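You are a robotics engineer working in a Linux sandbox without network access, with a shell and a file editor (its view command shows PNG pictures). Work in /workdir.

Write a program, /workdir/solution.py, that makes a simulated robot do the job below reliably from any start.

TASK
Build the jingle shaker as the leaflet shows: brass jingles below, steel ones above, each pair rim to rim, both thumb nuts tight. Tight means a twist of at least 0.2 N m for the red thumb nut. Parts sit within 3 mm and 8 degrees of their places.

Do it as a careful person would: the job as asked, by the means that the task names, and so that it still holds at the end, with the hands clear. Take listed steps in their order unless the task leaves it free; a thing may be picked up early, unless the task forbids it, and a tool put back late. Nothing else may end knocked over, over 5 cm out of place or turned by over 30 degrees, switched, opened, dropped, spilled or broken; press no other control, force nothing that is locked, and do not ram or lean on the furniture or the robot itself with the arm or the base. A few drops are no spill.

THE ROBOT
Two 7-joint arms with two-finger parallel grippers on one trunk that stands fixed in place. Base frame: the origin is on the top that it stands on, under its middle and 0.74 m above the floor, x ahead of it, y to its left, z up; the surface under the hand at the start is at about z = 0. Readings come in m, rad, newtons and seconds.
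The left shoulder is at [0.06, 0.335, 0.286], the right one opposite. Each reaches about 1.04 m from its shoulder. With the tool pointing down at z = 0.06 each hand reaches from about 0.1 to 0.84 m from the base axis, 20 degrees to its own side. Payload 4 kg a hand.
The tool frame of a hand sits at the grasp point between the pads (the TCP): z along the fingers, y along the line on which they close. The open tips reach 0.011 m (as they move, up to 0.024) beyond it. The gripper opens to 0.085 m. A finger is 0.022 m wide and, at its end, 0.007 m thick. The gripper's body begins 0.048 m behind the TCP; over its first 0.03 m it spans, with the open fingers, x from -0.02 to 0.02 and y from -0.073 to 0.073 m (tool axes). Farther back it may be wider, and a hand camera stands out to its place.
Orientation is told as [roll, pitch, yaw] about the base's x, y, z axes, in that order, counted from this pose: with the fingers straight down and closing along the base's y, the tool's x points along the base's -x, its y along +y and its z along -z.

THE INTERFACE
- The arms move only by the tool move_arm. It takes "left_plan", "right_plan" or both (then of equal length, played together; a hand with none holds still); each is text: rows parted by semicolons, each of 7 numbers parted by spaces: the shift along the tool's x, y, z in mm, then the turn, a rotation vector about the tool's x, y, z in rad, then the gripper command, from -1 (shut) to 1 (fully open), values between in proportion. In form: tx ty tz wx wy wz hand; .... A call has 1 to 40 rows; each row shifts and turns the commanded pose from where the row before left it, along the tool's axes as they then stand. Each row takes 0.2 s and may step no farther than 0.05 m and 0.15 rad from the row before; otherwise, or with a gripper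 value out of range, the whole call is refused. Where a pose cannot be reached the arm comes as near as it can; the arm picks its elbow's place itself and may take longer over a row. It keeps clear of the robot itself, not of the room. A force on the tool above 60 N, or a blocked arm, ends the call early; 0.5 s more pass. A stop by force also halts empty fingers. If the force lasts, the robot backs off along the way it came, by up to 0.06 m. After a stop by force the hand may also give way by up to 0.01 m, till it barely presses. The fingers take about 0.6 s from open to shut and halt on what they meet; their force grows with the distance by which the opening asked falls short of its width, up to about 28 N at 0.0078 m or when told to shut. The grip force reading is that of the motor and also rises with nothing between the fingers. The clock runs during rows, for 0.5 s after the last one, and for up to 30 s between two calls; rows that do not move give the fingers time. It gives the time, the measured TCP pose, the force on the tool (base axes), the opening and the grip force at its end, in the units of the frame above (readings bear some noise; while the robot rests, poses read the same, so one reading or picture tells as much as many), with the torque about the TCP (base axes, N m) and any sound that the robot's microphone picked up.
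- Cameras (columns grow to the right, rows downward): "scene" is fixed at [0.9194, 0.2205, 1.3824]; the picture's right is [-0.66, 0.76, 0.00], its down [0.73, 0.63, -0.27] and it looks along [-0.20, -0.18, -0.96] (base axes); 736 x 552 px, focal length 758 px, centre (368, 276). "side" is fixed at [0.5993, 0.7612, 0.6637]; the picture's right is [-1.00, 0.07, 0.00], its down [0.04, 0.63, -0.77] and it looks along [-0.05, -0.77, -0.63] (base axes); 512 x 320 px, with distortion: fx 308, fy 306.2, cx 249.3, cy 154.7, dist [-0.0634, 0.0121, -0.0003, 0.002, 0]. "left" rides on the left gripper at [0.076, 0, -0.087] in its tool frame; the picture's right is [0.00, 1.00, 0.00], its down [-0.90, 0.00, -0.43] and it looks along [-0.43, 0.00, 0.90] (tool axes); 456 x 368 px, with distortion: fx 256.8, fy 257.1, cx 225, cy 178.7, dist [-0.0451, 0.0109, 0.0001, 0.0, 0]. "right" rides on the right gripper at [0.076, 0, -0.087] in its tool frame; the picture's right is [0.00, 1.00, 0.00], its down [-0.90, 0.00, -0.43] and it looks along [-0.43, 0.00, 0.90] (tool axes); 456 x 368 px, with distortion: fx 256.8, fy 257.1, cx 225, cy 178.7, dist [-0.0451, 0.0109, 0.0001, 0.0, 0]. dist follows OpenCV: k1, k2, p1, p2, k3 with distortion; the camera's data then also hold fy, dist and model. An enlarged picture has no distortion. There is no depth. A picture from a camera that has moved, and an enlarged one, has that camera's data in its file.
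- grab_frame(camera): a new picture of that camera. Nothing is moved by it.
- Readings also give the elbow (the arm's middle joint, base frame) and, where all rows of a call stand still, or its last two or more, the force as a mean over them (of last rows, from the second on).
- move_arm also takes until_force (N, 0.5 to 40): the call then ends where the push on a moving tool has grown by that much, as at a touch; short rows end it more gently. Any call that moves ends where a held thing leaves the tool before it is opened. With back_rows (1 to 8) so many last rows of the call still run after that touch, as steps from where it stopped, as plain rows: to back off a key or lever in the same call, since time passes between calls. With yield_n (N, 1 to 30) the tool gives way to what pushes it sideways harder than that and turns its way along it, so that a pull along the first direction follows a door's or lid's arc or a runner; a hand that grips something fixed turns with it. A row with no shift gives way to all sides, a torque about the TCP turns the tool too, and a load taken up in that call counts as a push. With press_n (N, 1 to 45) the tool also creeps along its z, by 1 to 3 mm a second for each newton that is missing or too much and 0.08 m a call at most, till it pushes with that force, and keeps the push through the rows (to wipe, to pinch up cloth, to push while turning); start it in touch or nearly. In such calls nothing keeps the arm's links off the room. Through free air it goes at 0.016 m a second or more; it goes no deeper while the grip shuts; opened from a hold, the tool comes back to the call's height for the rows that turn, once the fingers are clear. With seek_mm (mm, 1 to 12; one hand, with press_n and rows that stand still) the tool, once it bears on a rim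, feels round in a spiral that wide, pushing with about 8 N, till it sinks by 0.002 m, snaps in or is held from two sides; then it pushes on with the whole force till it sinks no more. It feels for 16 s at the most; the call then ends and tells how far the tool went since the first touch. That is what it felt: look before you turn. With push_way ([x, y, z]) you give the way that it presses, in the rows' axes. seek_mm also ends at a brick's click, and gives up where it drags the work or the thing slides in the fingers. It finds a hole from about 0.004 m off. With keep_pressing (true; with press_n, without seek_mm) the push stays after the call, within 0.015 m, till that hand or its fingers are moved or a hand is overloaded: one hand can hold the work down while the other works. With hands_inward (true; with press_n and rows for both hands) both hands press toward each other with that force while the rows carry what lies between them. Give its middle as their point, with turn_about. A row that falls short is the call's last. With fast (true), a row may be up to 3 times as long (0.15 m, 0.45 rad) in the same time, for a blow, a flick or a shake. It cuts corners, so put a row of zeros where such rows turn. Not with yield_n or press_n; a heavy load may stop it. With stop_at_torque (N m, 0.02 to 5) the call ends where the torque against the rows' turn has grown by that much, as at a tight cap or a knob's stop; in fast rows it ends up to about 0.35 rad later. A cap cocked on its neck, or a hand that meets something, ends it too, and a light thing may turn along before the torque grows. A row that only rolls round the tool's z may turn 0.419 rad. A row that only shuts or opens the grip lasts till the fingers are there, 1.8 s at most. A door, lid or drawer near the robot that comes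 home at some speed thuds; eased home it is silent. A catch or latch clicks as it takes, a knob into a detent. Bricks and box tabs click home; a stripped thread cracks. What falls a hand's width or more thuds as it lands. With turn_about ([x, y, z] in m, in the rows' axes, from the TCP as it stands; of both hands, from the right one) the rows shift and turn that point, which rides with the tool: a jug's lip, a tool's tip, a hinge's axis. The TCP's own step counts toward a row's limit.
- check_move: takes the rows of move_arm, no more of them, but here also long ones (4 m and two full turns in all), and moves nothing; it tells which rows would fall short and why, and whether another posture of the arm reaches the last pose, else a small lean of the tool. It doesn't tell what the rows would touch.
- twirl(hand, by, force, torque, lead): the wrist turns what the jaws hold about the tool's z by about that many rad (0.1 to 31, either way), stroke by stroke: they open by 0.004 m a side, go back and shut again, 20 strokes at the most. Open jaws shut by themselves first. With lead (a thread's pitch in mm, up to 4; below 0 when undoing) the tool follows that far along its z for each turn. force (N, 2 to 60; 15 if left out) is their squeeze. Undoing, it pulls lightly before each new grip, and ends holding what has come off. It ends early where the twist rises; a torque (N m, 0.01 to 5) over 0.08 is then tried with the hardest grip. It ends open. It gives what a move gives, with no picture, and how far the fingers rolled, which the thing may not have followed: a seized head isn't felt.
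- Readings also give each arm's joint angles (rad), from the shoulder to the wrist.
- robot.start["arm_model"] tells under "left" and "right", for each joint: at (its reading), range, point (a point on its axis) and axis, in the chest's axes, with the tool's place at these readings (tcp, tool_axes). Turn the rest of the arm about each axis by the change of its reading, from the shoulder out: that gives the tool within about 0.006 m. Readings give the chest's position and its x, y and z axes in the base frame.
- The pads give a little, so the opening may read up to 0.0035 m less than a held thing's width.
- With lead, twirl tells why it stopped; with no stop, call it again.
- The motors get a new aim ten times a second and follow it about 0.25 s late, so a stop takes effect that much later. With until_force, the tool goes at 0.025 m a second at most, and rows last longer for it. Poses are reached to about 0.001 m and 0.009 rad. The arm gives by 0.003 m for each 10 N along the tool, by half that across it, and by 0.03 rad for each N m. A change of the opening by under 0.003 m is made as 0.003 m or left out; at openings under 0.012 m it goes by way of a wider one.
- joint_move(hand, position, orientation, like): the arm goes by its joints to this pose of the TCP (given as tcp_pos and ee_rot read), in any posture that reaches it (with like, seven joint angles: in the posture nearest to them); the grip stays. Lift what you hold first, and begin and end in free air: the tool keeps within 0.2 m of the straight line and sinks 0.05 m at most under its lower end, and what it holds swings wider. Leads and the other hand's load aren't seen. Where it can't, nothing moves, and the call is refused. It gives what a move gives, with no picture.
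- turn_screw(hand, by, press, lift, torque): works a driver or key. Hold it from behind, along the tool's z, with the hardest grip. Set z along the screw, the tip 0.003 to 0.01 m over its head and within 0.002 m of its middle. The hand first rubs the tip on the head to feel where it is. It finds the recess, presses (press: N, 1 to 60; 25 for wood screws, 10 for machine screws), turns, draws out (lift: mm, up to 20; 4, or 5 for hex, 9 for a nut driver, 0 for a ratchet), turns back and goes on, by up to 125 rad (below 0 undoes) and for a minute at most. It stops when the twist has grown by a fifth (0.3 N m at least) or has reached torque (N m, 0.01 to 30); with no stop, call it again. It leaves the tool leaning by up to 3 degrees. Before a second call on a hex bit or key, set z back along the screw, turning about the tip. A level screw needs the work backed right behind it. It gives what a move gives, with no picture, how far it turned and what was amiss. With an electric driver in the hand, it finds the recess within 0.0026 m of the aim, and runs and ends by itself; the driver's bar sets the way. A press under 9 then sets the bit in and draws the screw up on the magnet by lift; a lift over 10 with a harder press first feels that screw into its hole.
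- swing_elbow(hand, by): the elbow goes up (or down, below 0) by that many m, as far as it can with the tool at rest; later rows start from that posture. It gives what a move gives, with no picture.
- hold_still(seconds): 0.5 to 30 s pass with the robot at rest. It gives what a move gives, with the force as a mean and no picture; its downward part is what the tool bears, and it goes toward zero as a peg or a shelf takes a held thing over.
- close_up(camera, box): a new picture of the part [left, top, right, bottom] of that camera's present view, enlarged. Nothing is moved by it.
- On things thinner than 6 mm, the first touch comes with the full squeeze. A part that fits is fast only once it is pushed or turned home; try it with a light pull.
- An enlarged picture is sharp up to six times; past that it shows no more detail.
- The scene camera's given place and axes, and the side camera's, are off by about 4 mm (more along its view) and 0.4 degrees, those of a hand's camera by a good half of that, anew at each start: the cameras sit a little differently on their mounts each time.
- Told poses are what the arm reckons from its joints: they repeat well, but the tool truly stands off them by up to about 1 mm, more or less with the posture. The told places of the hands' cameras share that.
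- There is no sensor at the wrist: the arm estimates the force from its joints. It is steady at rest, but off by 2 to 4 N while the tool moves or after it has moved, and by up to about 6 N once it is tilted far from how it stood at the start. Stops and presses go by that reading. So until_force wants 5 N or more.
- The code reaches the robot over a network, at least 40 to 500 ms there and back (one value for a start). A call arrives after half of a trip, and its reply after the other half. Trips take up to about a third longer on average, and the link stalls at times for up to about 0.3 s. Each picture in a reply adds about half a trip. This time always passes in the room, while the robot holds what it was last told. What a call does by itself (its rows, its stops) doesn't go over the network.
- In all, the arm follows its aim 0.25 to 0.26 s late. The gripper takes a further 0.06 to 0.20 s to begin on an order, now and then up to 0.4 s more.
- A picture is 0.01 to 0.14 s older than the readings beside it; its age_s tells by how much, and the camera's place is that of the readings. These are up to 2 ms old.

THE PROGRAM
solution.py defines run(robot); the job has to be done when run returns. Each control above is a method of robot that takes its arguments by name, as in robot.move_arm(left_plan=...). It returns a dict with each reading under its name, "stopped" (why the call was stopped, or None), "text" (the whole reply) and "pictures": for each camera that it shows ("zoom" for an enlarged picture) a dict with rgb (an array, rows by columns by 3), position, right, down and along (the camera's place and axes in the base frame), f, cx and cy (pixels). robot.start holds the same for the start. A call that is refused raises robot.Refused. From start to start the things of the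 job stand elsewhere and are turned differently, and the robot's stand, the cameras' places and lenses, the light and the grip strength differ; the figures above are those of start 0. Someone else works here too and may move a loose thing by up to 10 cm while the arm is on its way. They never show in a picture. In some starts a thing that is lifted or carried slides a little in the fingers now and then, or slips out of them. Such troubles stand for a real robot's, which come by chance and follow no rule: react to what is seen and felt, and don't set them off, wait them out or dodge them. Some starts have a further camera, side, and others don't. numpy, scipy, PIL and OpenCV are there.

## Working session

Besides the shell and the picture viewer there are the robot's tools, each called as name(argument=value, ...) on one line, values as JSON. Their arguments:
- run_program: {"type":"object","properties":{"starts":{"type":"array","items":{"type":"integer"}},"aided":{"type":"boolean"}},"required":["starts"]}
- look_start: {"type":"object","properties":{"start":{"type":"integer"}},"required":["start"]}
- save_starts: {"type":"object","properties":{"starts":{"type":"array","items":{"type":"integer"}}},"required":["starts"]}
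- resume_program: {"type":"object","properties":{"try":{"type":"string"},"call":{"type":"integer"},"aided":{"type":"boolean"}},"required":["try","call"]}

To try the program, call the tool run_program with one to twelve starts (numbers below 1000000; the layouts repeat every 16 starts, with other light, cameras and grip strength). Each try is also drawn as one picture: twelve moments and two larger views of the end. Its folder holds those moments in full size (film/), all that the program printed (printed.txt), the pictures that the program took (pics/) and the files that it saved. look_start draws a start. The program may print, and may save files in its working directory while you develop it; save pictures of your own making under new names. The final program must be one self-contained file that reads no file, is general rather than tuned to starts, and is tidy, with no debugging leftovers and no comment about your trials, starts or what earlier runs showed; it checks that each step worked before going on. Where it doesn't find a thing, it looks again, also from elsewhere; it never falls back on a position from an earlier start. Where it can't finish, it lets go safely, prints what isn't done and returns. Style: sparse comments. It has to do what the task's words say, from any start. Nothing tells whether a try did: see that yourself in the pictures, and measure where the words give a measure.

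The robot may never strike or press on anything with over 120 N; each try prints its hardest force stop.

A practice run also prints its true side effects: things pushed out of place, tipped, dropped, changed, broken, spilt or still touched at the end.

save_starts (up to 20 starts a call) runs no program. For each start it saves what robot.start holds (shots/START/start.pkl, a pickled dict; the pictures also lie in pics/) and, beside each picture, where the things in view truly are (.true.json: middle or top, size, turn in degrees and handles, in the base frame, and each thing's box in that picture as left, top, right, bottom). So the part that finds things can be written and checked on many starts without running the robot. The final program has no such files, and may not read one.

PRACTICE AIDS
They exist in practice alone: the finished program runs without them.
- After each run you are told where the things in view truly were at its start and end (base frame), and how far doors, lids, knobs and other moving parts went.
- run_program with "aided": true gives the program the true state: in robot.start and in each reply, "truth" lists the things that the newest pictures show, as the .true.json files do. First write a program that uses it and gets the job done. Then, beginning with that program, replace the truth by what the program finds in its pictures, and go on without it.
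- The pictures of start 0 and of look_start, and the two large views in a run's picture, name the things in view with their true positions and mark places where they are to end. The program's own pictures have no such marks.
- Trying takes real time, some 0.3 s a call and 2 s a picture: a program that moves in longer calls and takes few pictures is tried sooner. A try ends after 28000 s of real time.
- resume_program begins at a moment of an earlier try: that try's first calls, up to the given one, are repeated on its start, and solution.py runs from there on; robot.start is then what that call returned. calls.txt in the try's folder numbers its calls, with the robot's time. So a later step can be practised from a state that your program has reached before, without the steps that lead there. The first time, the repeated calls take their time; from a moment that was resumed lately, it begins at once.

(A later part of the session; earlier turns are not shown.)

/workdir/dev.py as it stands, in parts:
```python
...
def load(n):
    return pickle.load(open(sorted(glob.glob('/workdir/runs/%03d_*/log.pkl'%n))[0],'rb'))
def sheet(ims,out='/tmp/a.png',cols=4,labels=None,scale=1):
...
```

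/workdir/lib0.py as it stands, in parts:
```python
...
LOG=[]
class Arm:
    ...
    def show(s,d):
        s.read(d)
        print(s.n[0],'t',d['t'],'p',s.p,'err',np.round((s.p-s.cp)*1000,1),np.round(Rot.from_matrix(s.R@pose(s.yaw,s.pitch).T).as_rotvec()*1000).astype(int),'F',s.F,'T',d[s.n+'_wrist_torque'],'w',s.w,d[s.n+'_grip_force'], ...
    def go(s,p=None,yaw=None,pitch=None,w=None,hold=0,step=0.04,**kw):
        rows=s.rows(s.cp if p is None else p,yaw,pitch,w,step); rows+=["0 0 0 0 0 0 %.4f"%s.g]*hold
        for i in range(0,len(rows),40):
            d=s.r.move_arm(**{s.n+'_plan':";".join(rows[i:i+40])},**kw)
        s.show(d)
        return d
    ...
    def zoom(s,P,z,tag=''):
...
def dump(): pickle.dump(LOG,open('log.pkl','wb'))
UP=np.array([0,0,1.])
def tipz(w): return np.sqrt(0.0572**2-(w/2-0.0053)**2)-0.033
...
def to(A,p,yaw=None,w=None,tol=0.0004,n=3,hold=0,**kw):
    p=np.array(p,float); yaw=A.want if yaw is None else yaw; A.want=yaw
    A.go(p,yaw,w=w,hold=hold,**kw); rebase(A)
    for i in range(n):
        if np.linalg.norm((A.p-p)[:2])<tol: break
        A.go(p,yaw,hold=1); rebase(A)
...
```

```bash
cd /workdir && cat vis.py && cat t2.py && cat t3.py && cat t4.py && cat dev.py
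```

```text
import cv2
import numpy as np
from scipy import ndimage
from scipy.spatial.transform import Rotation

UP = np.array([0.0, 0.0, 1.0])


def unit(v):
    v = np.asarray(v, float)
    return v / (np.linalg.norm(v, axis=-1, keepdims=True) + 1e-12)


def turn(v):
    return Rotation.from_rotvec(v).as_matrix()


def heading(a):
    return np.array([np.cos(a), np.sin(a), 0.0])


def wrap(a):
    return (a + np.pi) % (2 * np.pi) - np.pi


def across(axis):
    a = unit(np.cross(axis, [0.3, 0.9, 0.1] if abs(axis[1]) < 0.8 else [1.0, 0.0, 0.0]))
    return a, np.cross(axis, a)


class View:
    """A picture with its camera; `fix` is the mounting error in the camera's own axes."""

    def __init__(self, pic, fix=None):
        self.rgb = np.asarray(pic["rgb"], np.float32)
        self.h, self.w = self.rgb.shape[:2]
        u, _, vt = np.linalg.svd(np.column_stack([pic["right"], pic["down"], pic["along"]]))
        self.told_R, self.told_p = u @ vt, np.array(pic["position"], float)
        self.f = np.array([pic["f"], pic.get("fy", pic["f"])], float)
        self.c = np.array([pic["cx"], pic["cy"]], float) - 0.5
        self.dist = np.array(pic.get("dist", np.zeros(5)), float)
        self.mask = None
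        self.correct(np.zeros(6) if fix is None else fix)

    def correct(self, fix):
        self.p = self.told_p + self.told_R @ fix[:3]
        self.R = self.told_R @ turn(fix[3:])

    def bend(self, q):
        if not self.dist.any():
            return q
        k1, k2, p1, p2, k3 = self.dist
        x, y = q[..., 0], q[..., 1]
        r = np.minimum(x * x + y * y, 2.0)
        return np.stack([x * k + 2 * p1 * x * y + p2 * (r + 2 * x * x),
                         y * k + 2 * p2 * x * y + p1 * (r + 2 * y * y)], -1)

    def px(self, points):
        q = (np.asarray(points, float) - self.p) @ self.R
        return self.bend(q[..., :2] / np.maximum(q[..., 2:], 1e-3)) * self.f + self.c

    def ray(self, uv):
        want = (np.asarray(uv, float) - self.c) / self.f
        q = want.copy()
        for _ in range(6):
            q += want - self.bend(q)
        return unit(np.concatenate([q, np.ones_like(q[..., :1])], -1) @ self.R.T)

    def hit(self, uv, z):
        d = self.ray(uv)
        return self.p + d * (z - self.p[2]) / np.minimum(d[..., 2:], -1e-3)

    def inside(self, uv, margin=0):
        return ((uv[..., 0] >= margin) & (uv[..., 0] <= self.w - 1 - margin)
                & (uv[..., 1] >= margin) & (uv[..., 1] <= self.h - 1 - margin))

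    def sample(self, uv, image=None):
        image = self.rgb if image is None else image
        flat = np.clip(uv, -1e4, 1e4).astype(np.float32).reshape(-1, 2)
        n = len(flat)
        flat = np.concatenate([flat, np.zeros((-n % 1024, 2), np.float32)]).reshape(-1, 1024, 2)
        out = cv2.remap(image, flat, None, cv2.INTER_LINEAR, borderMode=cv2.BORDER_REPLICATE)
        return out.reshape(-1, *image.shape[2:])[:n].reshape(*uv.shape[:-1], *image.shape[2:])

    def scale(self, point):
        """Pixels per metre at a point."""
        return self.f[0] / max((point - self.p) @ self.R[:, 2], 1e-3)


def arc(centre, axis, r, eye, part="all", n=40):
    """Points and tangents of a circle, or of its half that is near to or far from the eye."""
    a = eye - centre
    a = unit(a - (a @ axis) * axis + 1e-9)
    b = np.cross(axis, a)
    lo, hi = {"all": (0, 2 * np.pi), "near": (-1.35, 1.35), "far": (np.pi - 1.35, np.pi + 1.35)}[part]
    t = (lo + (hi - lo) * (np.arange(n) + 0.5) / n)[:, None]
    return centre + r * (np.cos(t) * a + np.sin(t) * b), np.cos(t) * b - np.sin(t) * a


def line(a, b, n):
    t = ((np.arange(n) + 0.5) / n)[:, None]
    return a + t * (b - a), np.tile(unit(b - a), (n, 1))


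def flanks(a, b, r, eye, n):
    """The two outline edges of a cylinder."""
    axis = unit(b - a)
    e = eye - a
    e = e - (e @ axis) * axis
    d = max(np.linalg.norm(e), 1.05 * r)
    e = unit(e + 1e-9)
    s = r / d
    return [line(a + o, b + o, n) for o in (r * (s * e + k * np.sqrt(1 - s * s) * np.cross(axis, e)) for k in (-1, 1))]


def join(edges):
    return np.concatenate([e[0] for e in edges]), np.concatenate([e[1] for e in edges])


def profiles(view, points, tangents, reach):
    """Edge strength along each point's normal, for offsets -reach..reach in pixels."""
    uv = view.px(points)
    t = unit(view.px(points + 1e-4 * tangents) - uv)
    n = t[:, ::-1] * [-1, 1]
    d = np.arange(-reach - 3, reach + 4)
    at = uv[:, None] + d[None, :, None] * n[:, None]
    colour = sum(view.sample(at + k * t[:, None]) for k in (-2, -1, 0, 1, 2)) / 5
    g = ndimage.gaussian_filter1d(colour, 0.9, axis=1, order=1, mode="nearest")
    shade = g.mean(-1, keepdims=True)
    g = np.sqrt(shade[..., 0] ** 2 + 3 * ((g - shade) ** 2).sum(-1)) * 130 / (colour.mean(-1) + 40)
    free = view.inside(at, 2)
    if view.mask is not None:
        free &= view.sample(at, view.mask) < 0.5
    return uv, n, (g * free)[:, 3:-3], free[:, reach + 3]


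def peaks(g, shift, width):
    """Offset and strength of the best edge near the expected offset."""
    reach = g.shape[1] // 2
    d = np.arange(-reach, reach + 1)
    top = np.zeros_like(g, bool)
    top[:, 1:-1] = (g[:, 1:-1] > g[:, :-2]) & (g[:, 1:-1] >= g[:, 2:])
    score = top * g / (g + 6) * np.exp(-0.5 * ((d - shift[:, None]) / width) ** 2)
    k = np.clip(score.argmax(1), 1, 2 * reach - 1)
    i = np.arange(len(g))
    a, b, c = g[i, k - 1], g[i, k], g[i, k + 1]
    return d[k] + np.clip(0.5 * (a - c) / np.minimum(a - 2 * b + c, -1e-6), -0.5, 0.5), b * top[i, k]


def linearise(views, model, x, sigma, reach):
    G, J, free = [], [], []
    for view in views:
        uv, n, g, ok = profiles(view, *model(x, view), reach)
        cols = []
        for k in range(len(x)):
            y = x.copy()
            y[k] += 0.01 * sigma[k]
            cols.append(((view.px(model(y, view)[0]) - uv) * n).sum(1) * 100)
        G.append(g[ok])
        J.append(np.column_stack(cols)[ok])
        free.append(ok)
    return np.concatenate(G), np.concatenate(J), np.concatenate(free)


def search(views, model, x, spans):
    """Best edge match on a grid over the parameters that have a span."""
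    x, spans = np.array(x, float), np.array(spans, float)
    used = np.flatnonzero(spans)
    sigma = np.where(spans > 0, spans, 1e-6)
    J = linearise(views, model, x, sigma, 1)[1][:, used]
    if len(J) < 8:
        return x
    moves = np.percentile(np.abs(J), 90, axis=0)
    reach = int(min(np.linalg.norm(J, axis=1).max(), 120)) + 3
    G, J, _ = linearise(views, model, x, sigma, reach)
    pitch = max(1.0, (np.prod(2 * moves + 1) / 12000) ** (1 / len(used)))
    G = np.maximum(G - ndimage.uniform_filter1d(G, 9, axis=1), 0)
    G = ndimage.gaussian_filter1d(G / (G + 3), 0.6 * pitch + 0.3, axis=1).astype(np.float32)
    axes = [np.linspace(-1, 1, 2 * int(np.ceil(m / pitch)) + 1) for m in moves]
    grid = np.stack(np.meshgrid(*axes, indexing="ij"), -1).reshape(-1, len(used)).astype(np.float32)
    k = np.clip(np.rint(grid @ J[:, used].T.astype(np.float32)).astype(np.int32) + reach, 0, 2 * reach)
    score = G[np.arange(len(G)), k].mean(1) * (1 - 0.05 * (grid ** 2).sum(1))
    x[used] += grid[score.argmax()] * spans[used]
    return x


def refine(views, model, x, sigma, widths=(3.0, 2.0, 1.5), prior=None):
    """Robust fit of a model's edges; gives the parameters and the share of edge points met."""
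    x, sigma = np.array(x, float), np.array(sigma, float)
    prior = x.copy() if prior is None else np.array(prior, float)
    share = 0.0
    for width in widths:
        G, J, free = linearise(views, model, x, sigma, int(2.5 * width) + 3)
        if len(G) < max(8, 0.15 * len(free)):
            return x, 0.0
        step = np.zeros(len(x))
        for _ in range(5):
            d, g = peaks(G, J @ step, width)
            w = g / (g + 4) * np.maximum(1 - ((d - J @ step) / (1.5 * width)) ** 2, 0) ** 2
            step = np.linalg.solve(J.T @ (J * w[:, None]) + np.eye(len(x)), J.T @ (w * d) + (prior - x) / sigma)
        x = x + step * sigma
        share = float(np.mean((np.abs(d - J @ step) < 1.0) & (g > 2.0)))
    return x, share
from dev import *; from vis import *
from scipy.optimize import least_squares
L=load(5)
a=np.radians(-34); u=heading(a); c=np.array([0.533,-0.049,0])-0.045*u
def post(tip,sh,eye,bolt):
    r0,r1,d1,d2=sh
    E=[arc(tip,UP,r0,eye,'all',30),arc(tip-d1*UP,UP,r1,eye,'far',16)]+flanks(tip-d1*UP,tip-0.03*UP,r1,eye,20)
    if bolt: E.append(arc(tip-d2*UP,UP,r1,eye,'near',16))
    return join(E)
obs=[]; ims=[]
for i,p in enumerate(L):
    t=p['tag']
    if not t.startswith(('bolt','pin')): continue
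    bolt=t[0]=='b'; s=int(t[4:] if bolt else t[3:])
    tip=c+s*(0.108 if bolt else 0.054)*u+UP*(0.101 if bolt else 0.09)
    sh=np.array([0.0021,0.003,0.0015,0.010] if bolt else [0.0008,0.002,0.002,0])
    v=View(p)
    m=lambda x,v: post(np.r_[x[:2],tip[2]],sh,v.p,bolt)
    x=search([v],m,tip[:2],[0.006,0.006])
    m2=lambda x,v: post(np.r_[x[:2],tip[2]],x[2:],v.p,bolt)
    x,q=refine([v],m2,np.r_[x,sh],[0.002,0.002,0.0005,0.0005,0.001,0.002],(5,3,2,1.5))
    print(i,p['hand'],t,np.round(x*1000,2),round(q,2))
    obs.append((p['hand'],t,v,v.px(np.r_[x[:2],tip[2]]),tip))
    ims.append(draw(v,m2(x,v)[0])[60:300,130:330])
sheet(ims,cols=9)
for h in ('left','right'):
    O=[o for o in obs if o[0]==h]; names=sorted({o[1] for o in O}); T0=np.array([[o[4] for o in O if o[1]==n][0] for n in names])
    def res(x):
        T=T0+x[6:].reshape(-1,3); r=[]
        for _,t,v,uv,_ in O:
            v.correct(x[:6]); P=T[names.index(t)]; r+=list((v.px(P)-uv)/v.scale(P)*1e4)
        r+=list(x[:3]/0.003)+list(x[3:6]/0.005)+[(T[names.index('bolt1'),2]+T[names.index('bolt-1'),2]-0.202)/0.0005]
        return np.array(r)
    s=least_squares(res,np.zeros(6+T0.size),x_scale=1e-3)
    T=T0+s.x[6:].reshape(-1,3)
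    print(h,np.round(s.x[:6]*1000,2)); print(np.round(s.fun[:-7].reshape(-1,2)/10,2).T)
    for n,t in zip(names,T): print(n,np.round(t*1000,2),np.round([(t-c)@u*1000,np.cross(u,t-c)[2]*1000],2))
from dev import *; from vis import *
np.set_printoptions(suppress=True,linewidth=200)
L=load(5); fix=pickle.load(open('/tmp/F.pkl','rb'))['left']
A=np.array([406.21,36.05,0])/1e3; B=np.array([585.63,-84.44,0])/1e3
c=(A+B)/2; u=unit(B-A); n=np.cross(UP,u); print(c,np.degrees(np.arctan2(u[1],u[0])))
ims=[]
def rbox(c,u,x0,x1,hw,z0,z1,r,eye,ends=(0,1),dens=300):
    n=np.cross(UP,u); E=[]
    for out,along,off,lo,hi,k in ((n,u,hw,x0,x1,None),(-n,u,hw,x0,x1,None),(u,n,x1,-hw,hw,1),(-u,n,-x0,-hw,hw,0)):
        if k is not None and k not in ends: continue
        side=(eye-c)@out>off
        z=z0+r if side else z1-r
        q=c+out*(off-r)+UP*z
        e=eye-q; e=unit(e-(e@along)*along); m=np.cross(along,e); m=m*np.sign(m@out)
        E.append(line(q+r*m+along*(lo+r+0.002),q+r*m+along*(hi-r-0.002),40 if k is None else 14))
    return E
V=[View(p,fix) for p in L[:28]]
def fm(x,v): return join(rbox(c,u,x[0],x[1],x[2],0,x[3],x[4],v.p)+rbox(c,u,x[1],x[5],x[6],x[7],x[8],x[9],v.p,(1,)))
x0=[-0.125,0.125,0.023,0.02,0.002,0.215,0.014,0,0.02,0.004]
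x,q=refine(V,fm,x0,[0.002]*10,(8,5,3,2,1.5)); print('frame',x*1000,q)
ims+=[draw(V[i],fm(x,V[i])[0]) for i in (0,1,3,17,21,24)]
# spacer
def sp(x,v):
    b=x[:3]; r,h,rh,rc=x[3:]
    return join([arc(b+h*UP,UP,r,v.p),arc(b,UP,r,v.p,'near',20),arc(b+h*UP,UP,rh,v.p,n=24),arc(b+(h-rh+rc)*UP,UP,rc,v.p,'far',n=12)]+flanks(b,b+h*UP,r,v.p,10))
for idx,b in (((28,38),[0.548,0.11,0]),((35,45),[0.622,0.264,0.009])):
    V=[View(L[i],fix) for i in idx]
    x=search(V,sp,b+[0.01,0.026,0.0045,0.0035],[0.004,0.004,0.002,0,0,0,0])
    x,q=refine(V,sp,x,[0.002]*7,(3,2,1.5)); print('spacer',x*1000,q)
    ims+=[draw(v,sp(x,v)[0]) for v in V]
def nut(x,v):
    t=x[:3]; ax=turn([x[3],x[4],0])@UP; r,h,rh=x[5:]
    return join([arc(t,ax,r,v.p,n=60),arc(t-h*ax,ax,r,v.p,'near',20),arc(t,ax,rh,v.p,n=40)])
for idx,uv,tl in (((29,39),((228,252),(286,198)),0),((30,40),((282,262),(298,141)),-0.4)):
    V=[View(L[i],fix) for i in idx]
    M=[np.eye(3)-np.outer(v.ray(p),v.ray(p)) for v,p in zip(V,uv)]
    t=np.linalg.solve(sum(M),sum(m@v.p for m,v in zip(M,V))); print(t)
    x,q=refine(V,nut,np.r_[t,0,tl,0.0125,0.012,0.003],[0.002]*3+[0.1,0.1]+[0.002]*3,(8,5,4,3)); print('nut',x*1000,q)
    ims+=[draw(v,nut(x,v)[0]) for v in V]
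def rail(x,v):
    c=x[:3]; u=heading(x[3]); r1,r2,hw,hl,p1,p2,th=x[4:]
    return join([arc(c+u*s,UP,r,v.p,n=20) for s,r in ((0,r1),(p1,r1),(-p1,r1),(p2,r2),(-p2,r2))]+rbox(c*[1,1,0],u,-hl,hl,hw,c[2]-th,c[2],0.0,v.p))
for idx,c0 in (((32,33,42,43,37,47),[0.506,0.308,0.031,np.radians(7)]),((34,44,37,47),[0.498,0.379,0.031,np.radians(7)])):
    V=[View(L[i],fix) for i in idx]
    x=search(V,rail,c0+[0.003,0.004,0.016,0.125,0.056,0.108,0.01],[0.008,0.008,0,0.02]+[0]*7)
    x,q=refine(V,rail,x,[0.002]*3+[0.01]+[0.002]*7,(5,3,2,1.5)); print('rail',x*1000,q)
    ims+=[draw(v,rail(x,v)[0]) for v in V[:2]]
sheet(ims,cols=6,scale=0.7)
import json
def pic(f):
    d=json.load(open(f+'.json')); d['rgb']=np.array(Image.open(f+'.png').convert('RGB')); return d
fr=pickle.load(open('/tmp/F.pkl','rb'))['right']
def jg(x,v):
    t=x[:3]; r1,r2,r3,h=x[3:]
    return join([arc(t,UP,0.022,v.p,n=60),arc(t,UP,r1,v.p,n=50),arc(t+h*UP,UP,r2,v.p,n=30),arc(t+h*UP,UP,r3,v.p,'near',n=12)])
ims=[]
for f,t,h in (('006',[0.69,-0.266,0.028],-0.005),('010',[0.614,-0.269,0.0195],0.005),('015',[0.538,-0.272,0.028],-0.005),('019',[0.462,-0.275,0.0195],0.005)):
    v=View(pic('runs/003_start0/pics/%s_zoom'%f),fr)
    x=search([v],jg,t+[0.019,0.0075,0.003,h],[0.004,0.004,0.003,0,0,0,0])
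    x,q=refine([v],jg,x,[0.002]*7,(5,3,2,1.5)); print('jingle',x*1000,q)
    ims.append(draw(v,jg(x,v)[0]))
sheet(ims,'/tmp/b.png')
from dev import *; from vis import *
import time, json
np.set_printoptions(suppress=True,linewidth=200,precision=2)
L=load(5)
src=open('t3.py').read(); exec(src[src.index('def rbox'):src.index('V=[View')])
def post(tip,eye,bolt):
    r0,r1,d1=(0.002,0.003,0.0015) if bolt else (0.0008,0.002,0.002)
    E=[arc(tip,UP,r0,eye,'all',20),arc(tip-d1*UP,UP,r1,eye,'far',12)]+flanks(tip-d1*UP,tip-0.06*UP,r1,eye,20)
    if bolt: E.append(arc(tip-0.0107*UP,UP,r1,eye,'near',12))
    return E
def fm(x,v):
    v.correct(x[3:9]); c=np.r_[x[:2],0]; u=heading(x[2]); s=x[9:]
    E=rbox(c,u,-0.125,0.125,0.023,0,s[0],s[1],v.p)+rbox(c,u,0.125,0.215,s[2],0,s[3],s[4],v.p,(1,))
    for k in (-0.108,-0.056,0,0.056,0.108): E+=post(c+k*u+UP*(0.101 if abs(k)>0.1 else 0.089),v.p,abs(k)>0.1)
    return join(E)
F={}
for h,idx,f0 in (('left',range(28),[-0.3,-2.41,0.76,1.07,-0.24,-0.08]),('right',range(48,64),[2.6,-0.5,0,0,0,0])):
  for sel in ('all','zoom','wide'):
    V=[View(L[i]) for i in idx if sel=='all' or (L[i]['zoom']==1)==(sel=='wide')]
    x0=np.r_[0.4959,-0.0242,np.radians(-33.88),np.array(f0)/1e3,0.019,0.003,0.013,0.018,0.004]
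    t=time.time()
    x,q=refine(V,fm,x0,[0.002,0.002,0.01]+[0.003]*3+[0.005]*3+[0.002]*5,(8,5,3,2,1.5)); print(h,sel,x*1000,q,time.time()-t)
    if sel=='zoom': F[h]=x[3:9]
pickle.dump(F,open('/tmp/F.pkl','wb'))
import pickle, glob, numpy as np, cv2
from PIL import Image
def load(n):
    return pickle.load(open(sorted(glob.glob('/workdir/runs/%03d_*/log.pkl'%n))[0],'rb'))
def sheet(ims,out='/tmp/a.png',cols=4,labels=None,scale=1):
    ims=[cv2.resize(np.ascontiguousarray(i),None,fx=scale,fy=scale,interpolation=cv2.INTER_AREA if scale<1 else cv2.INTER_CUBIC) for i in ims]
    h=max(i.shape[0] for i in ims); w=max(i.shape[1] for i in ims)
    rows=-(-len(ims)//cols); M=np.zeros((rows*h,cols*w,3),np.uint8)
    for k,i in enumerate(ims):
        if i.ndim==2: i=np.dstack([i]*3)
        i=np.ascontiguousarray(i.astype(np.uint8))
        if labels is not None: cv2.putText(i,str(labels[k]),(3,14),0,0.45,(255,0,255),1)
        M[k//cols*h:k//cols*h+i.shape[0],k%cols*w:k%cols*w+i.shape[1]]=i
    Image.fromarray(M).save(out)
def draw(view,P,col=(255,0,255),im=None,s=1):
    if im is None:
        im=cv2.resize(view.rgb.astype(np.uint8),None,fx=s,fy=s,interpolation=cv2.INTER_CUBIC)
    for u,v in (view.px(P)+0.5)*s-0.5:
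        if 0<=u<im.shape[1]-1 and 0<=v<im.shape[0]-1: im[int(round(v)),int(round(u))]=col
    return im
```

```bash
cd /workdir && python3 -c "
from dev import *
L=load(7)
sheet([p['rgb'] for p in L],cols=5,labels=[p['tag'] for p in L],scale=0.75)
print(len(L))
"; ls runs/007_start0; tail -5 runs/007_start0/calls.txt
```

```text
18
calls.txt
film
film.png
log.pkl
pics
printed.txt
solution.py
236 285.2 s move_arm
237 285.4 s grab_frame
238 287.5 s move_arm
239 288.7 s move_arm
240 288.8 s grab_frame
```

View /tmp/a.png

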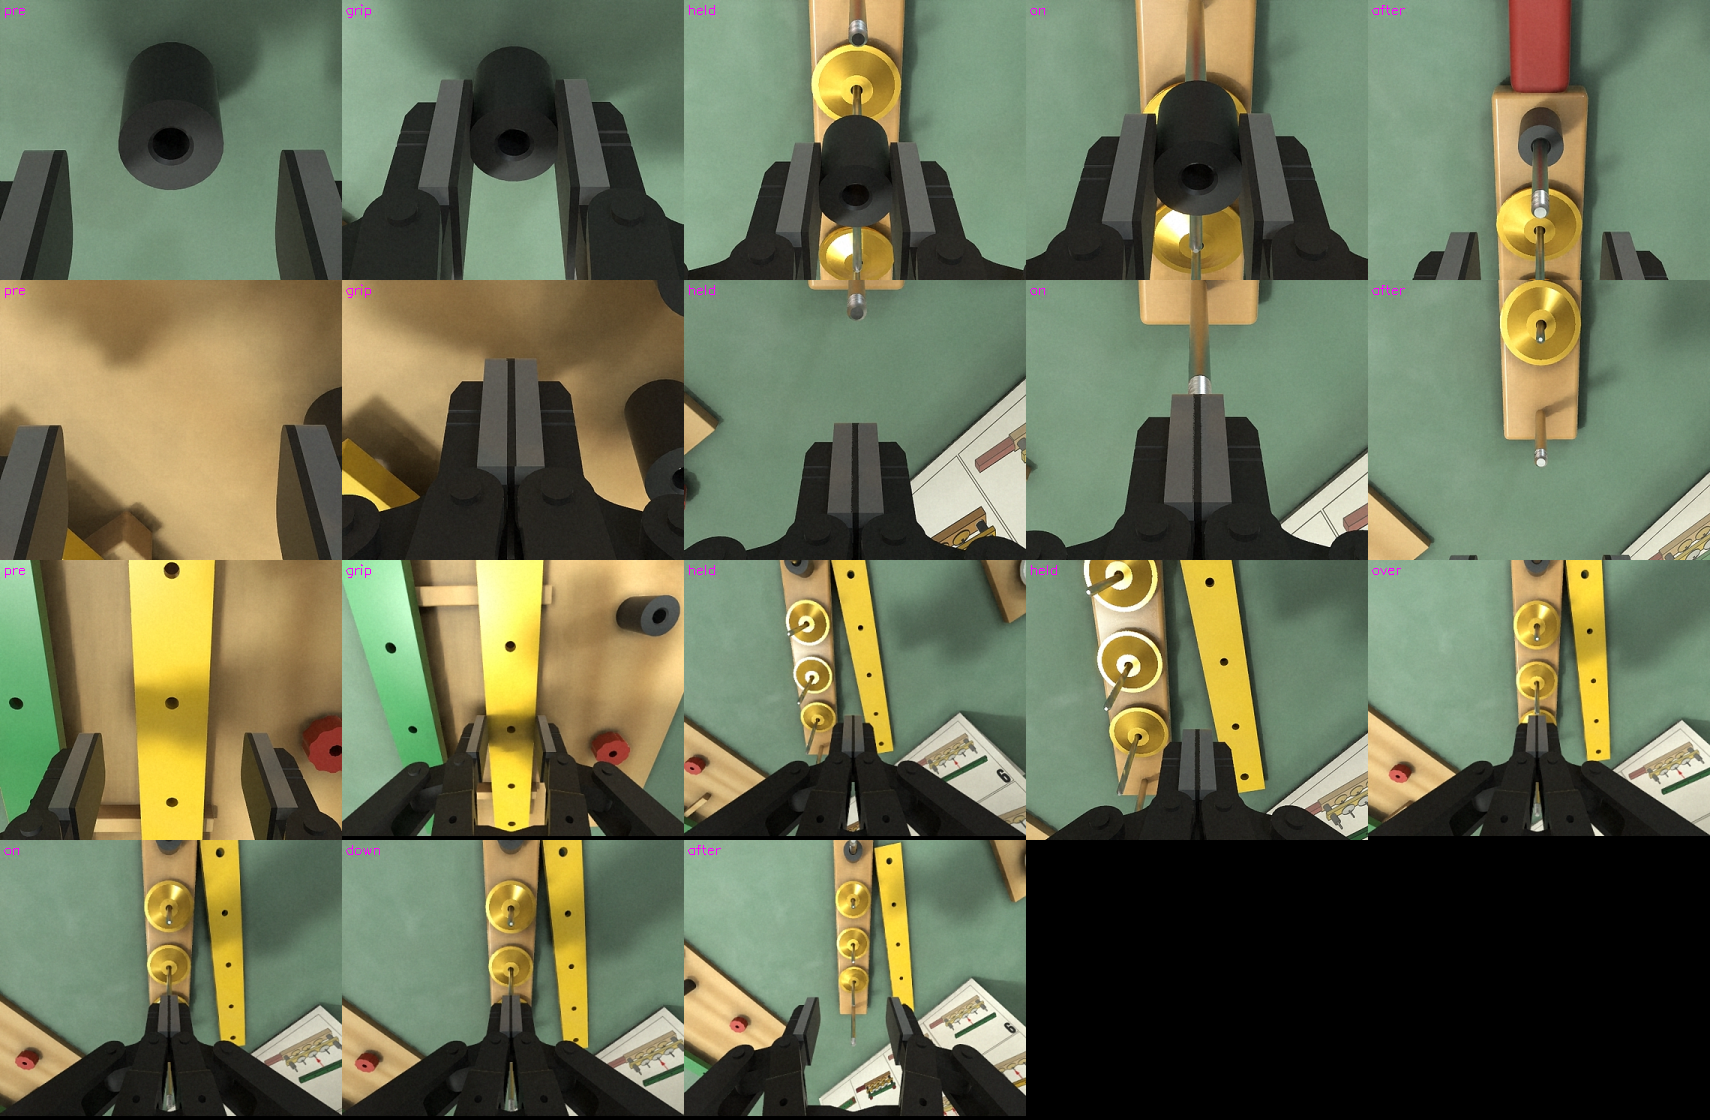

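View /workdir/start0/pics/000_scene.png

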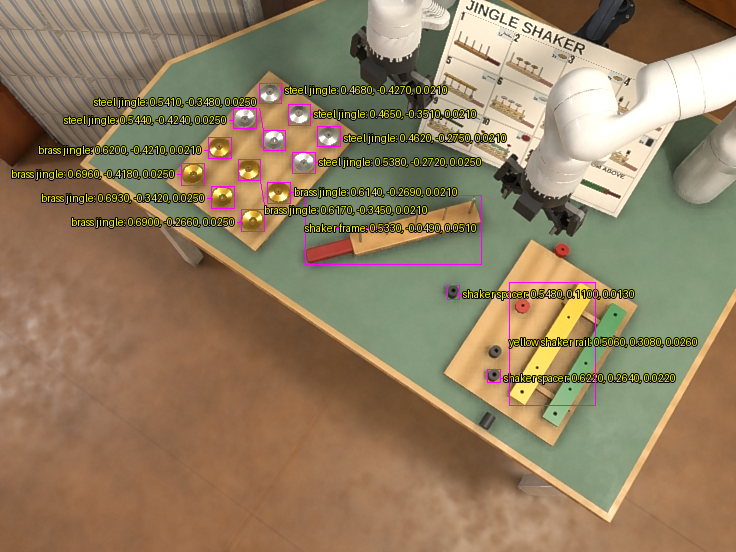

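```bash
cd /workdir && ls shots shots/1 shots/1/pics; python3 -c "
from dev import *
import pickle
S=[0,1,2,3,4,5,6,7,8,9,10,11,12,13,14,15,16,18,26,28]
ims=[pickle.load(open('shots/%d/start.pkl'%s,'rb'))['pictures']['scene']['rgb'] for s in S]
print([i.shape for i in ims])
sheet(ims,cols=5,labels=S,scale=0.54)
"
```

```text
shots:
0
1
10
1002
11
12
13
14
15
16
18
2
26
28
3
4
42
5
50010
6
7
8
9

shots/1:
pics
start.pkl

shots/1/pics:
000_left.json
000_left.png
000_left.true.json
000_right.json
000_right.png
000_right.true.json
000_scene.json
000_scene.png
000_scene.true.json
000_side.json
000_side.png
000_side.true.json
[(552, 736, 3), (552, 736, 3), (552, 736, 3), (552, 736, 3), (552, 736, 3), (552, 736, 3), (552, 736, 3), (552, 736, 3), (552, 736, 3), (552, 736, 3), (552, 736, 3), (552, 736, 3), (552, 736, 3), (552, 736, 3), (552, 736, 3), (552, 736, 3), (552, 736, 3), (552, 736, 3), (552, 736, 3), (552, 736, 3)]
```

View /tmp/a.png

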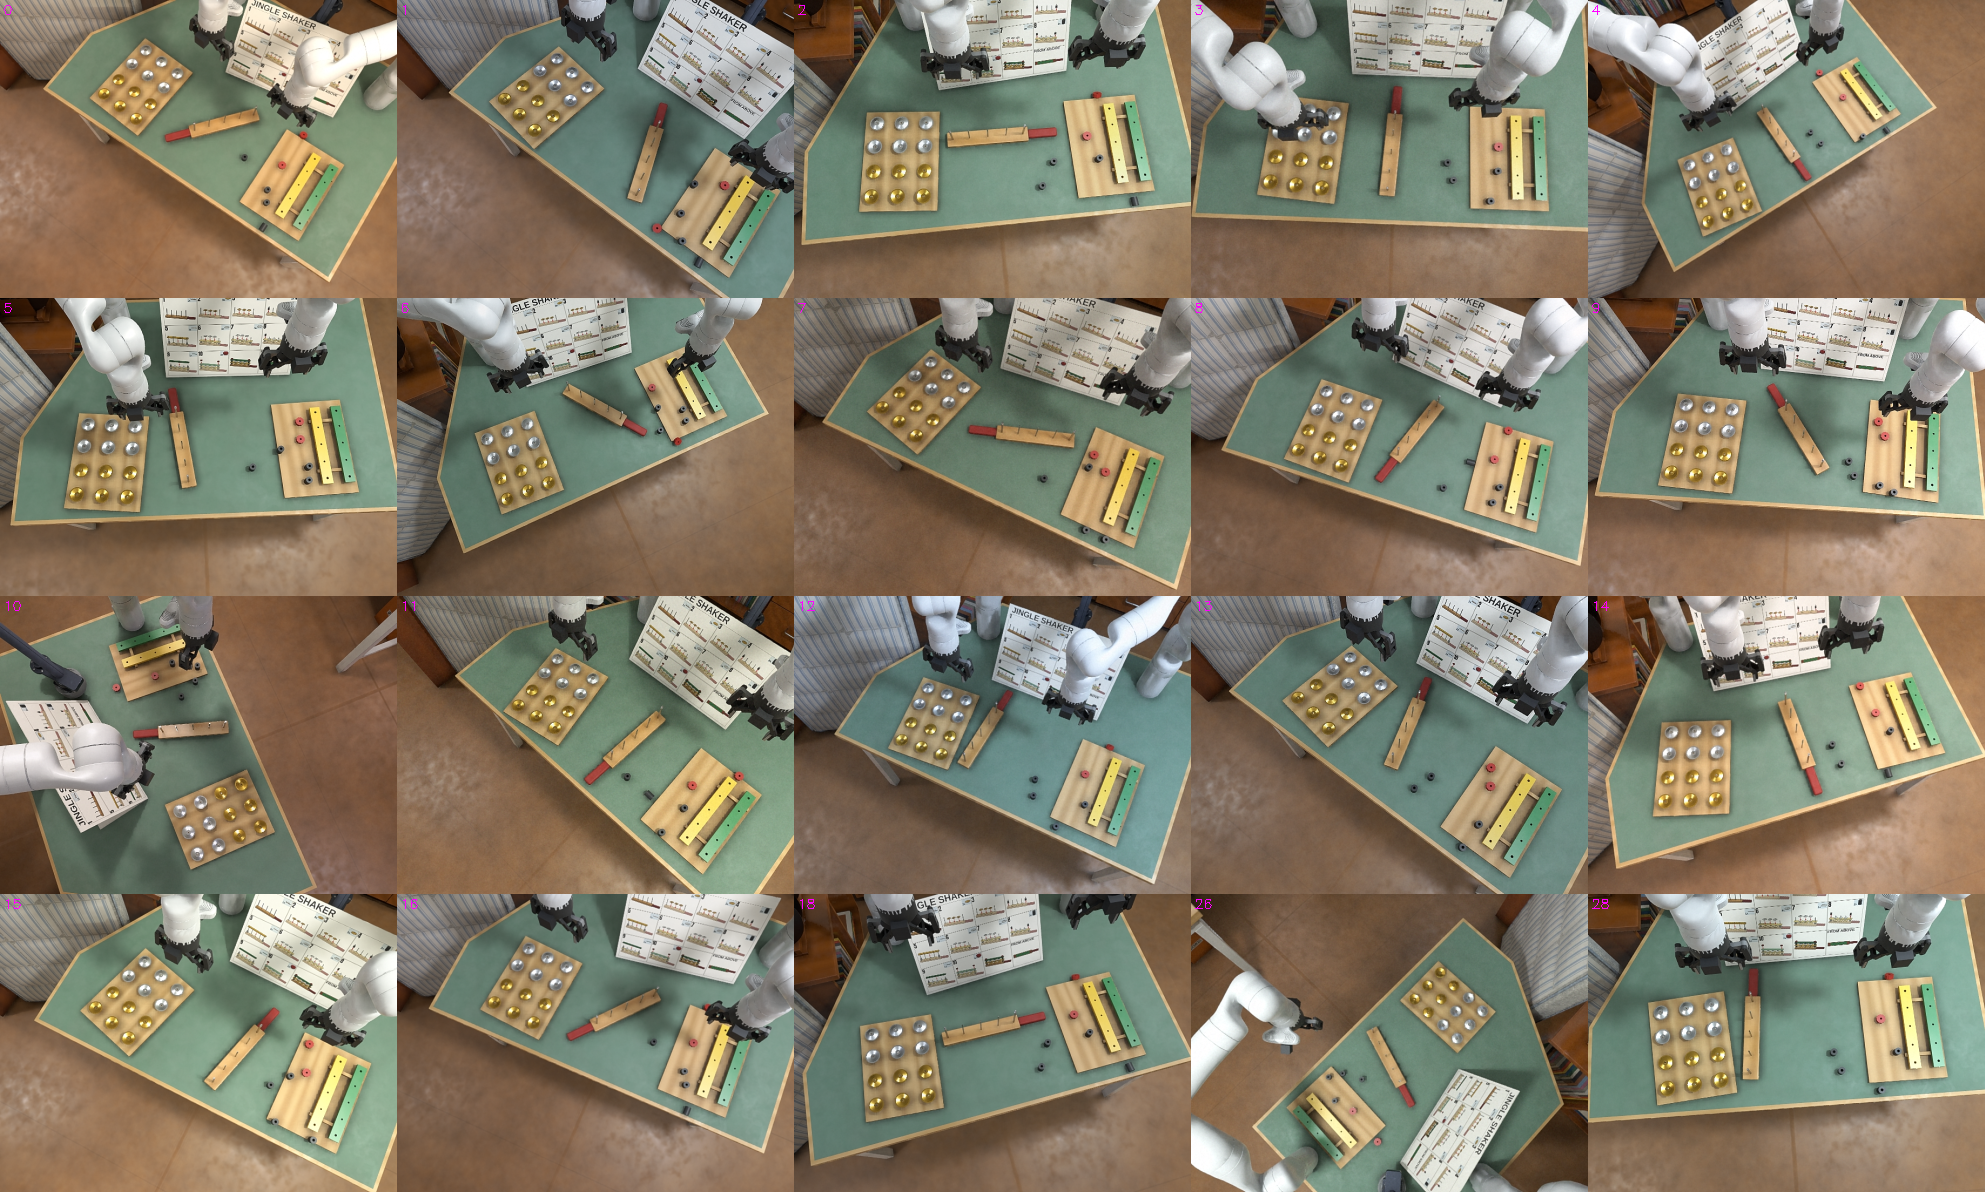

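```bash
cd /workdir && python3 t3.py
```

```text
[ 0.49592  -0.024195  0.      ] -33.883444826877984
frame [-125.25757895  125.36686157   23.15186571   19.07853785    5.14359205  215.3184477    14.00050365    2.17824224   17.98301761    7.39569439] 0.9299279633267845
spacer [547.2963211  110.21077736   0.31620573   9.93126103  26.0726299    4.28323337   3.47126292] 0.9439655172413793
spacer [622.19329449 263.75171944   9.78625485   9.90943084  25.89772226   4.26222836   3.48395099] 0.9525862068965517
[0.48565101 0.22511088 0.02358662]
nut [485.63997909 225.07711111  23.87310964  -1.74382549  -6.53467318  13.21103972  10.83108981   3.10069612] 0.6458333333333334
[0.34760187 0.2154312  0.01519429]
nut [ 347.77525633  215.61307192   16.43823568   21.30301295 -295.43374282   13.3468601    10.66088858    3.10502897] 0.775
rail [506.43019332 308.16580899  30.64485835 112.92428353   2.78242      3.50388411  16.09553295 125.19629635  55.99304908 108.1018023    9.77028178] 0.9659969088098919
rail [498.71381149 375.59809873  30.97692815 113.14889877   2.77072914   2.86376135  15.9506791  124.60874527  55.8472233  107.95772012   9.96553059] 0.9483471074380165
jingle [ 689.62372248 -264.75707666   27.05140242   18.79919195    7.7527038     2.91630885   -4.69926933] 0.8618421052631579
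jingle [ 613.59793675 -267.72975109   19.31013755   18.9445656     7.92311203    2.89530285    5.06865032] 0.875
jingle [ 537.94303951 -270.76837694   27.44084317   18.7856923     7.74452622    2.8847258    -4.78496984] 0.9539473684210527
jingle [ 461.92460016 -274.13310513   19.78458152   18.92652836    7.91694544    2.8712971     4.94472437] 0.8881578947368421
```

View /tmp/a.png

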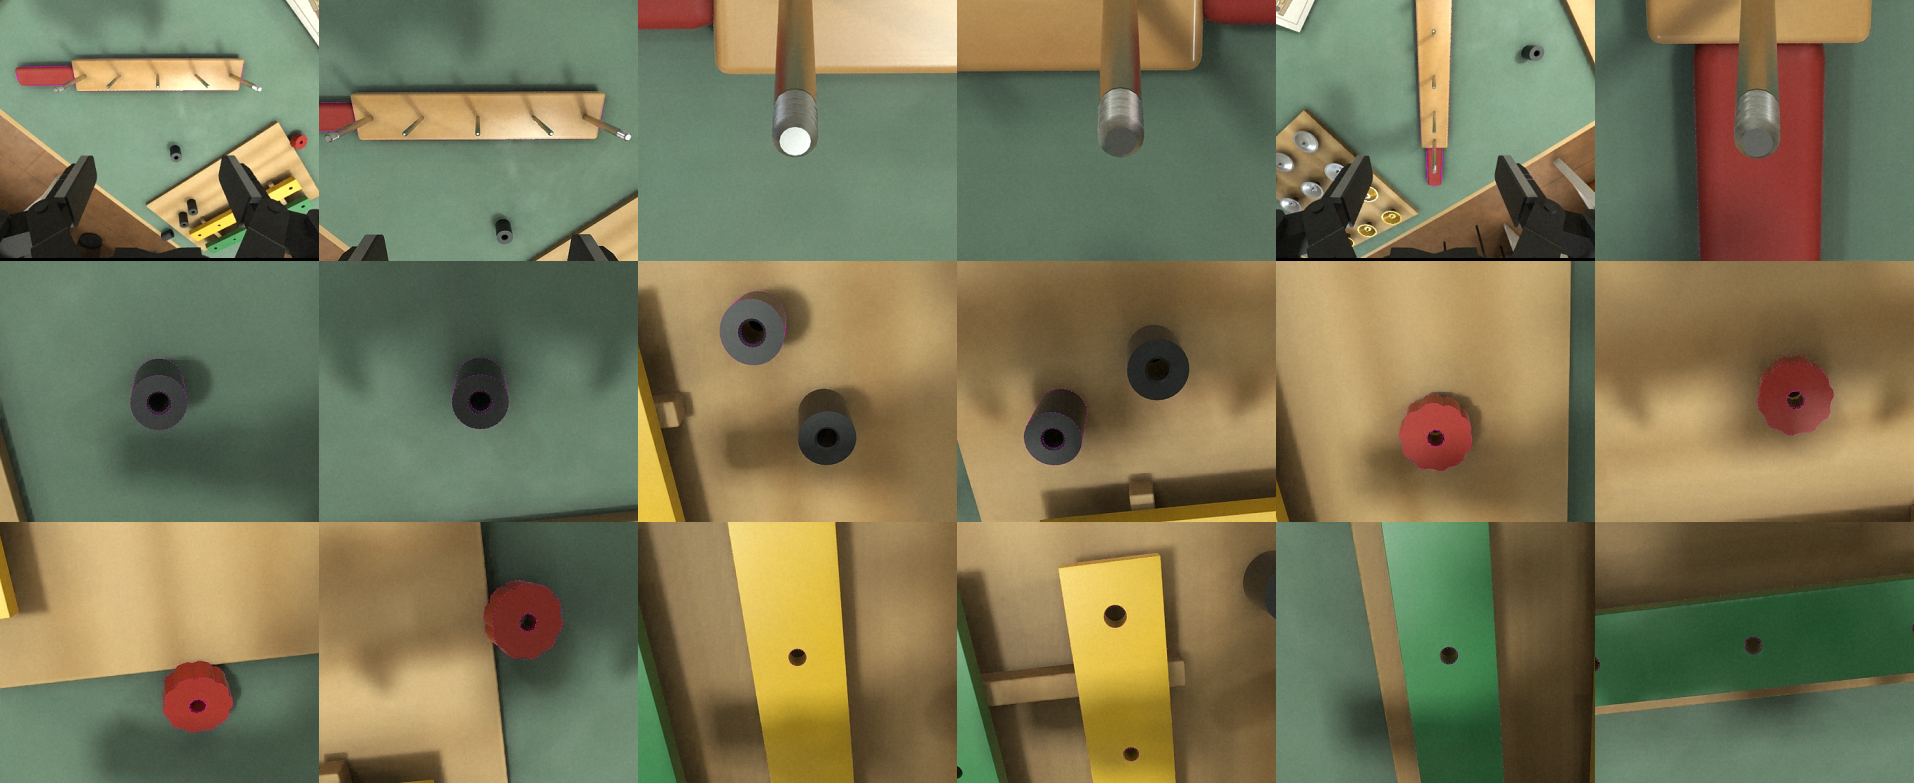

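```bash
cd /workdir && cat lib0.py > solution.py && cat >> solution.py <<'EOF'
def run(robot):
    L=Arm(robot,'left'); R=Arm(robot,'right')
    N=np.array([0.48564,0.22508,0.0239]); B=np.array([0.40621,0.03605,0.101])
    dz=tipz(0.026)-0.010
    R.go([0.45,-0.3,0.2])
    to(L,N+UP*0.1,1.0,w=0.042,n=0); to(L,N+UP*(dz+0.02),n=1); L.zoom(N,4,'pre')
    to(L,N+UP*dz,n=2); L.go(w=0,hold=3); L.zoom(N,3,'grip')
    L.go(L.cp+UP*0.015,step=0.005); L.go([*L.cp[:2],0.16])
    to(L,[0.6,0.1,0.2],np.pi/2+0.1,n=0)
    d=robot.close_up(camera='side',box=[205,45,290,100]); LOG.append(dict(d['pictures']['zoom'],tag='side'))
    to(L,[0.6,0.5,0.45],np.pi/2+0.1,n=0)
    LOG.append(dict(robot.grab_frame(camera='side')['pictures']['side'],tag='side'))
    L.go(pitch=0.7)
    LOG.append(dict(robot.grab_frame(camera='side')['pictures']['side'],tag='side'))
    L.go(pitch=-0.7)
    LOG.append(dict(robot.grab_frame(camera='side')['pictures']['side'],tag='side'))
    L.go([0.6,0.1,0.2],pitch=0)
    to(L,B+UP*(dz+0.015+0.01),2.0,n=1); to(L,B+UP*(dz+0.015+0.002),n=3); L.zoom(L.p+L.R@[0,0,dz],3,'over')
    for k in range(4): L.go(L.cp-UP*0.0015,hold=2)
    L.zoom(L.p+L.R@[0,0,dz],3,'on')
    for k in range(3):
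        d=robot.twirl(hand='left',by=6.3,lead=1.0,torque=0.3); print(d['text']); L.show(d); L.zoom(L.p+L.R@[0,0,dz],3,'tw')
    for k in range(2):
        d=robot.twirl(hand='left',by=25,lead=1.0,torque=0.3); print(d['text']); L.show(d); L.zoom(L.p+L.R@[0,0,dz],3,'tw')
    dump()
EOF
```

```text
(no output)
```

run_program(starts=[0])

```text
start 0: the program ran to its end; ended at 93 s after 43 calls; force stops 4, the hardest at 66 N; side effects: none; picture: runs/008_start0/film.png
truly, at the start (base frame, m): shaker frame middle [0.533, -0.049, 0.051], turned -34.0 degrees; brass jingle middle [0.696, -0.418, 0.025], turned -178.0 degrees; brass jingle middle [0.693, -0.342, 0.025], turned -178.0 degrees; brass jingle middle [0.69, -0.266, 0.025], turned -178.0 degrees; brass jingle middle [0.62, -0.421, 0.021], turned -178.0 degrees; brass jingle middle [0.617, -0.345, 0.021], turned -178.0 degrees; brass jingle middle [0.614, -0.269, 0.021], turned -178.0 degrees; shaker spacer middle [0.548, 0.11, 0.013], turned 4.0 degrees; shaker spacer middle [0.622, 0.264, 0.022], turned -173.0 degrees; yellow shaker rail middle [0.506, 0.308, 0.026], turned -173.0 degrees; steel jingle middle [0.544, -0.424, 0.025], turned -178.0 degrees; steel jingle middle [0.541, -0.348, 0.025], turned -178.0 degrees; steel jingle middle [0.538, -0.272, 0.025], turned -178.0 degrees; steel jingle middle [0.468, -0.427, 0.021], turned -178.0 degrees; steel jingle middle [0.465, -0.351, 0.021], turned -178.0 degrees; steel jingle middle [0.462, -0.275, 0.021], turned -178.0 degrees
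truly, at the end (base frame, m): shaker frame middle [0.522, -0.105, 0.051], turned -3.0 degrees; brass jingle middle [0.696, -0.418, 0.025], turned -178.0 degrees; brass jingle middle [0.693, -0.342, 0.025], turned -178.0 degrees; brass jingle middle [0.69, -0.266, 0.025], turned -178.0 degrees; brass jingle middle [0.62, -0.421, 0.021], turned -178.0 degrees; brass jingle middle [0.617, -0.345, 0.021], turned -178.0 degrees; brass jingle middle [0.614, -0.269, 0.021], turned -178.0 degrees; shaker spacer middle [0.541, -0.031, 0.013], turned 112.0 degrees; shaker spacer middle [0.538, -0.001, 0.022], turned -147.0 degrees; yellow shaker rail middle [0.423, 0.016, 0.014], turned -175.0 degrees; steel jingle middle [0.544, -0.424, 0.025], turned -178.0 degrees; steel jingle middle [0.541, -0.348, 0.025], turned -178.0 degrees; steel jingle middle [0.538, -0.272, 0.025], turned -178.0 degrees; steel jingle middle [0.468, -0.427, 0.021], turned -178.0 degrees; steel jingle middle [0.465, -0.351, 0.021], turned -178.0 degrees; steel jingle middle [0.462, -0.275, 0.021], turned -178.0 degrees
1.39 -0.44] the jaws are shut, and hold nothing {'stops so far': '4, the hardest at 66 N', 'fingers rolled': 0.0, 'strokes': 0}
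t: 90.2
left_tcp_pos: [0.4302, 0.0613, 0.052]
left_ee_rot: [-0.791, -0.403, 2.478]
left_contact_force: [-0.4, 1.6, -0.5]
left_mean force: [-0.07, 1.48, -0.61]
left_wrist_torque: [-0.32, -0.06, -0.12]
left_width: 0.0
left_grip_force: 22.8
left_joint angles: [1.084, 1.073, 0.12, 1.34, 0.529, 1.386, -0.44]
left_elbow: [0.2381, 0.0051, 0.4861]
right_tcp_pos: [0.4494, -0.3002, 0.1999]
right_ee_rot: [0.002, 0.0, 0.002]
right_contact_force: [1.6, -0.4, 0.9]
right_mean force: [1.47, -0.44, 0.81]
right_wrist_torque: [0.11, 0.25, -0.1]
right_width: 0.0851
right_grip_force: 0.1
right_joint angles: [-0.372, 0.38, -0.595, 1.836, 0.248, 1.0, 2.819]
right_elbow: [0.2001, -0.392, 0.6781]
chest position: [0.0, -0.0001, 0.2859]
chest axes: [[1.0, 0.0, 0.0], [0.0, 1.0, 0.0], [0.0, 0.0, 1.0]]
stops so far: 4, the hardest at 66 N
fingers rolled: 0.0
strokes: 0
stopped: the jaws are shut, and hold nothing
l t 90.2 p [0.4302 0.0613 0.052 ] err [ 12.4   9.5 -36.4] [ 780 -389  318] F [-0.4  1.6 -0.5] T [-0.32, -0.06, -0.12] w 0.0 22.8 q [ 1.08  1.07  0.12  1.34  0.53  1.39 -0.44] the jaws are shut, and hold nothing {'stops so far': '4, the hardest at 66 N', 'fingers rolled': 0.0, 'strokes': 0}
t: 92.6
left_tcp_pos: [0.4302, 0.0613, 0.052]
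left_ee_rot: [-0.791, -0.403, 2.478]
left_contact_force: [0.1, 1.5, -0.6]
left_mean force: [-0.07, 1.48, -0.65]
left_wrist_torque: [-0.3, -0.01, -0.06]
left_width: 0.0
left_grip_force: 22.4
left_joint angles: [1.084, 1.073, 0.12, 1.34, 0.529, 1.386, -0.44]
left_elbow: [0.2381, 0.0051, 0.4861]
right_tcp_pos: [0.4494, -0.3002, 0.1999]
right_ee_rot: [0.002, 0.0, 0.002]
right_contact_force: [1.6, -0.5, 0.8]
right_mean force: [1.47, -0.45, 0.8]
right_wrist_torque: [0.11, 0.26, -0.1]
right_width: 0.0851
right_grip_force: 0.0
right_joint angles: [-0.372, 0.38, -0.595, 1.836, 0.248, 1.0, 2.819]
right_elbow: [0.2001, -0.392, 0.6781]
chest position: [0.0, -0.0001, 0.2859]
chest axes: [[1.0, 0.0, 0.0], [0.0, 1.0, 0.0], [0.0, 0.0, 1.0]]
stops so far: 4, the hardest at 66 N
fingers rolled: 0.0
strokes: 0
stopped: the jaws are shut, and hold nothing
l t 92.6 p [0.4302 0.0613 0.052 ] err [ 12.4   9.5 -36.4] [ 780 -389  318] F [ 0.1  1.5 -0.6] T [-0.3, -0.01, -0.06] w 0.0 22.4 q [ 1.08  1.07  0.12  1.34  0.53  1.39 -0.44] the jaws are shut, and hold nothing {'stops so far': '4, the hardest at 66 N', 'fingers rolled': 0.0, 'strokes': 0}
```

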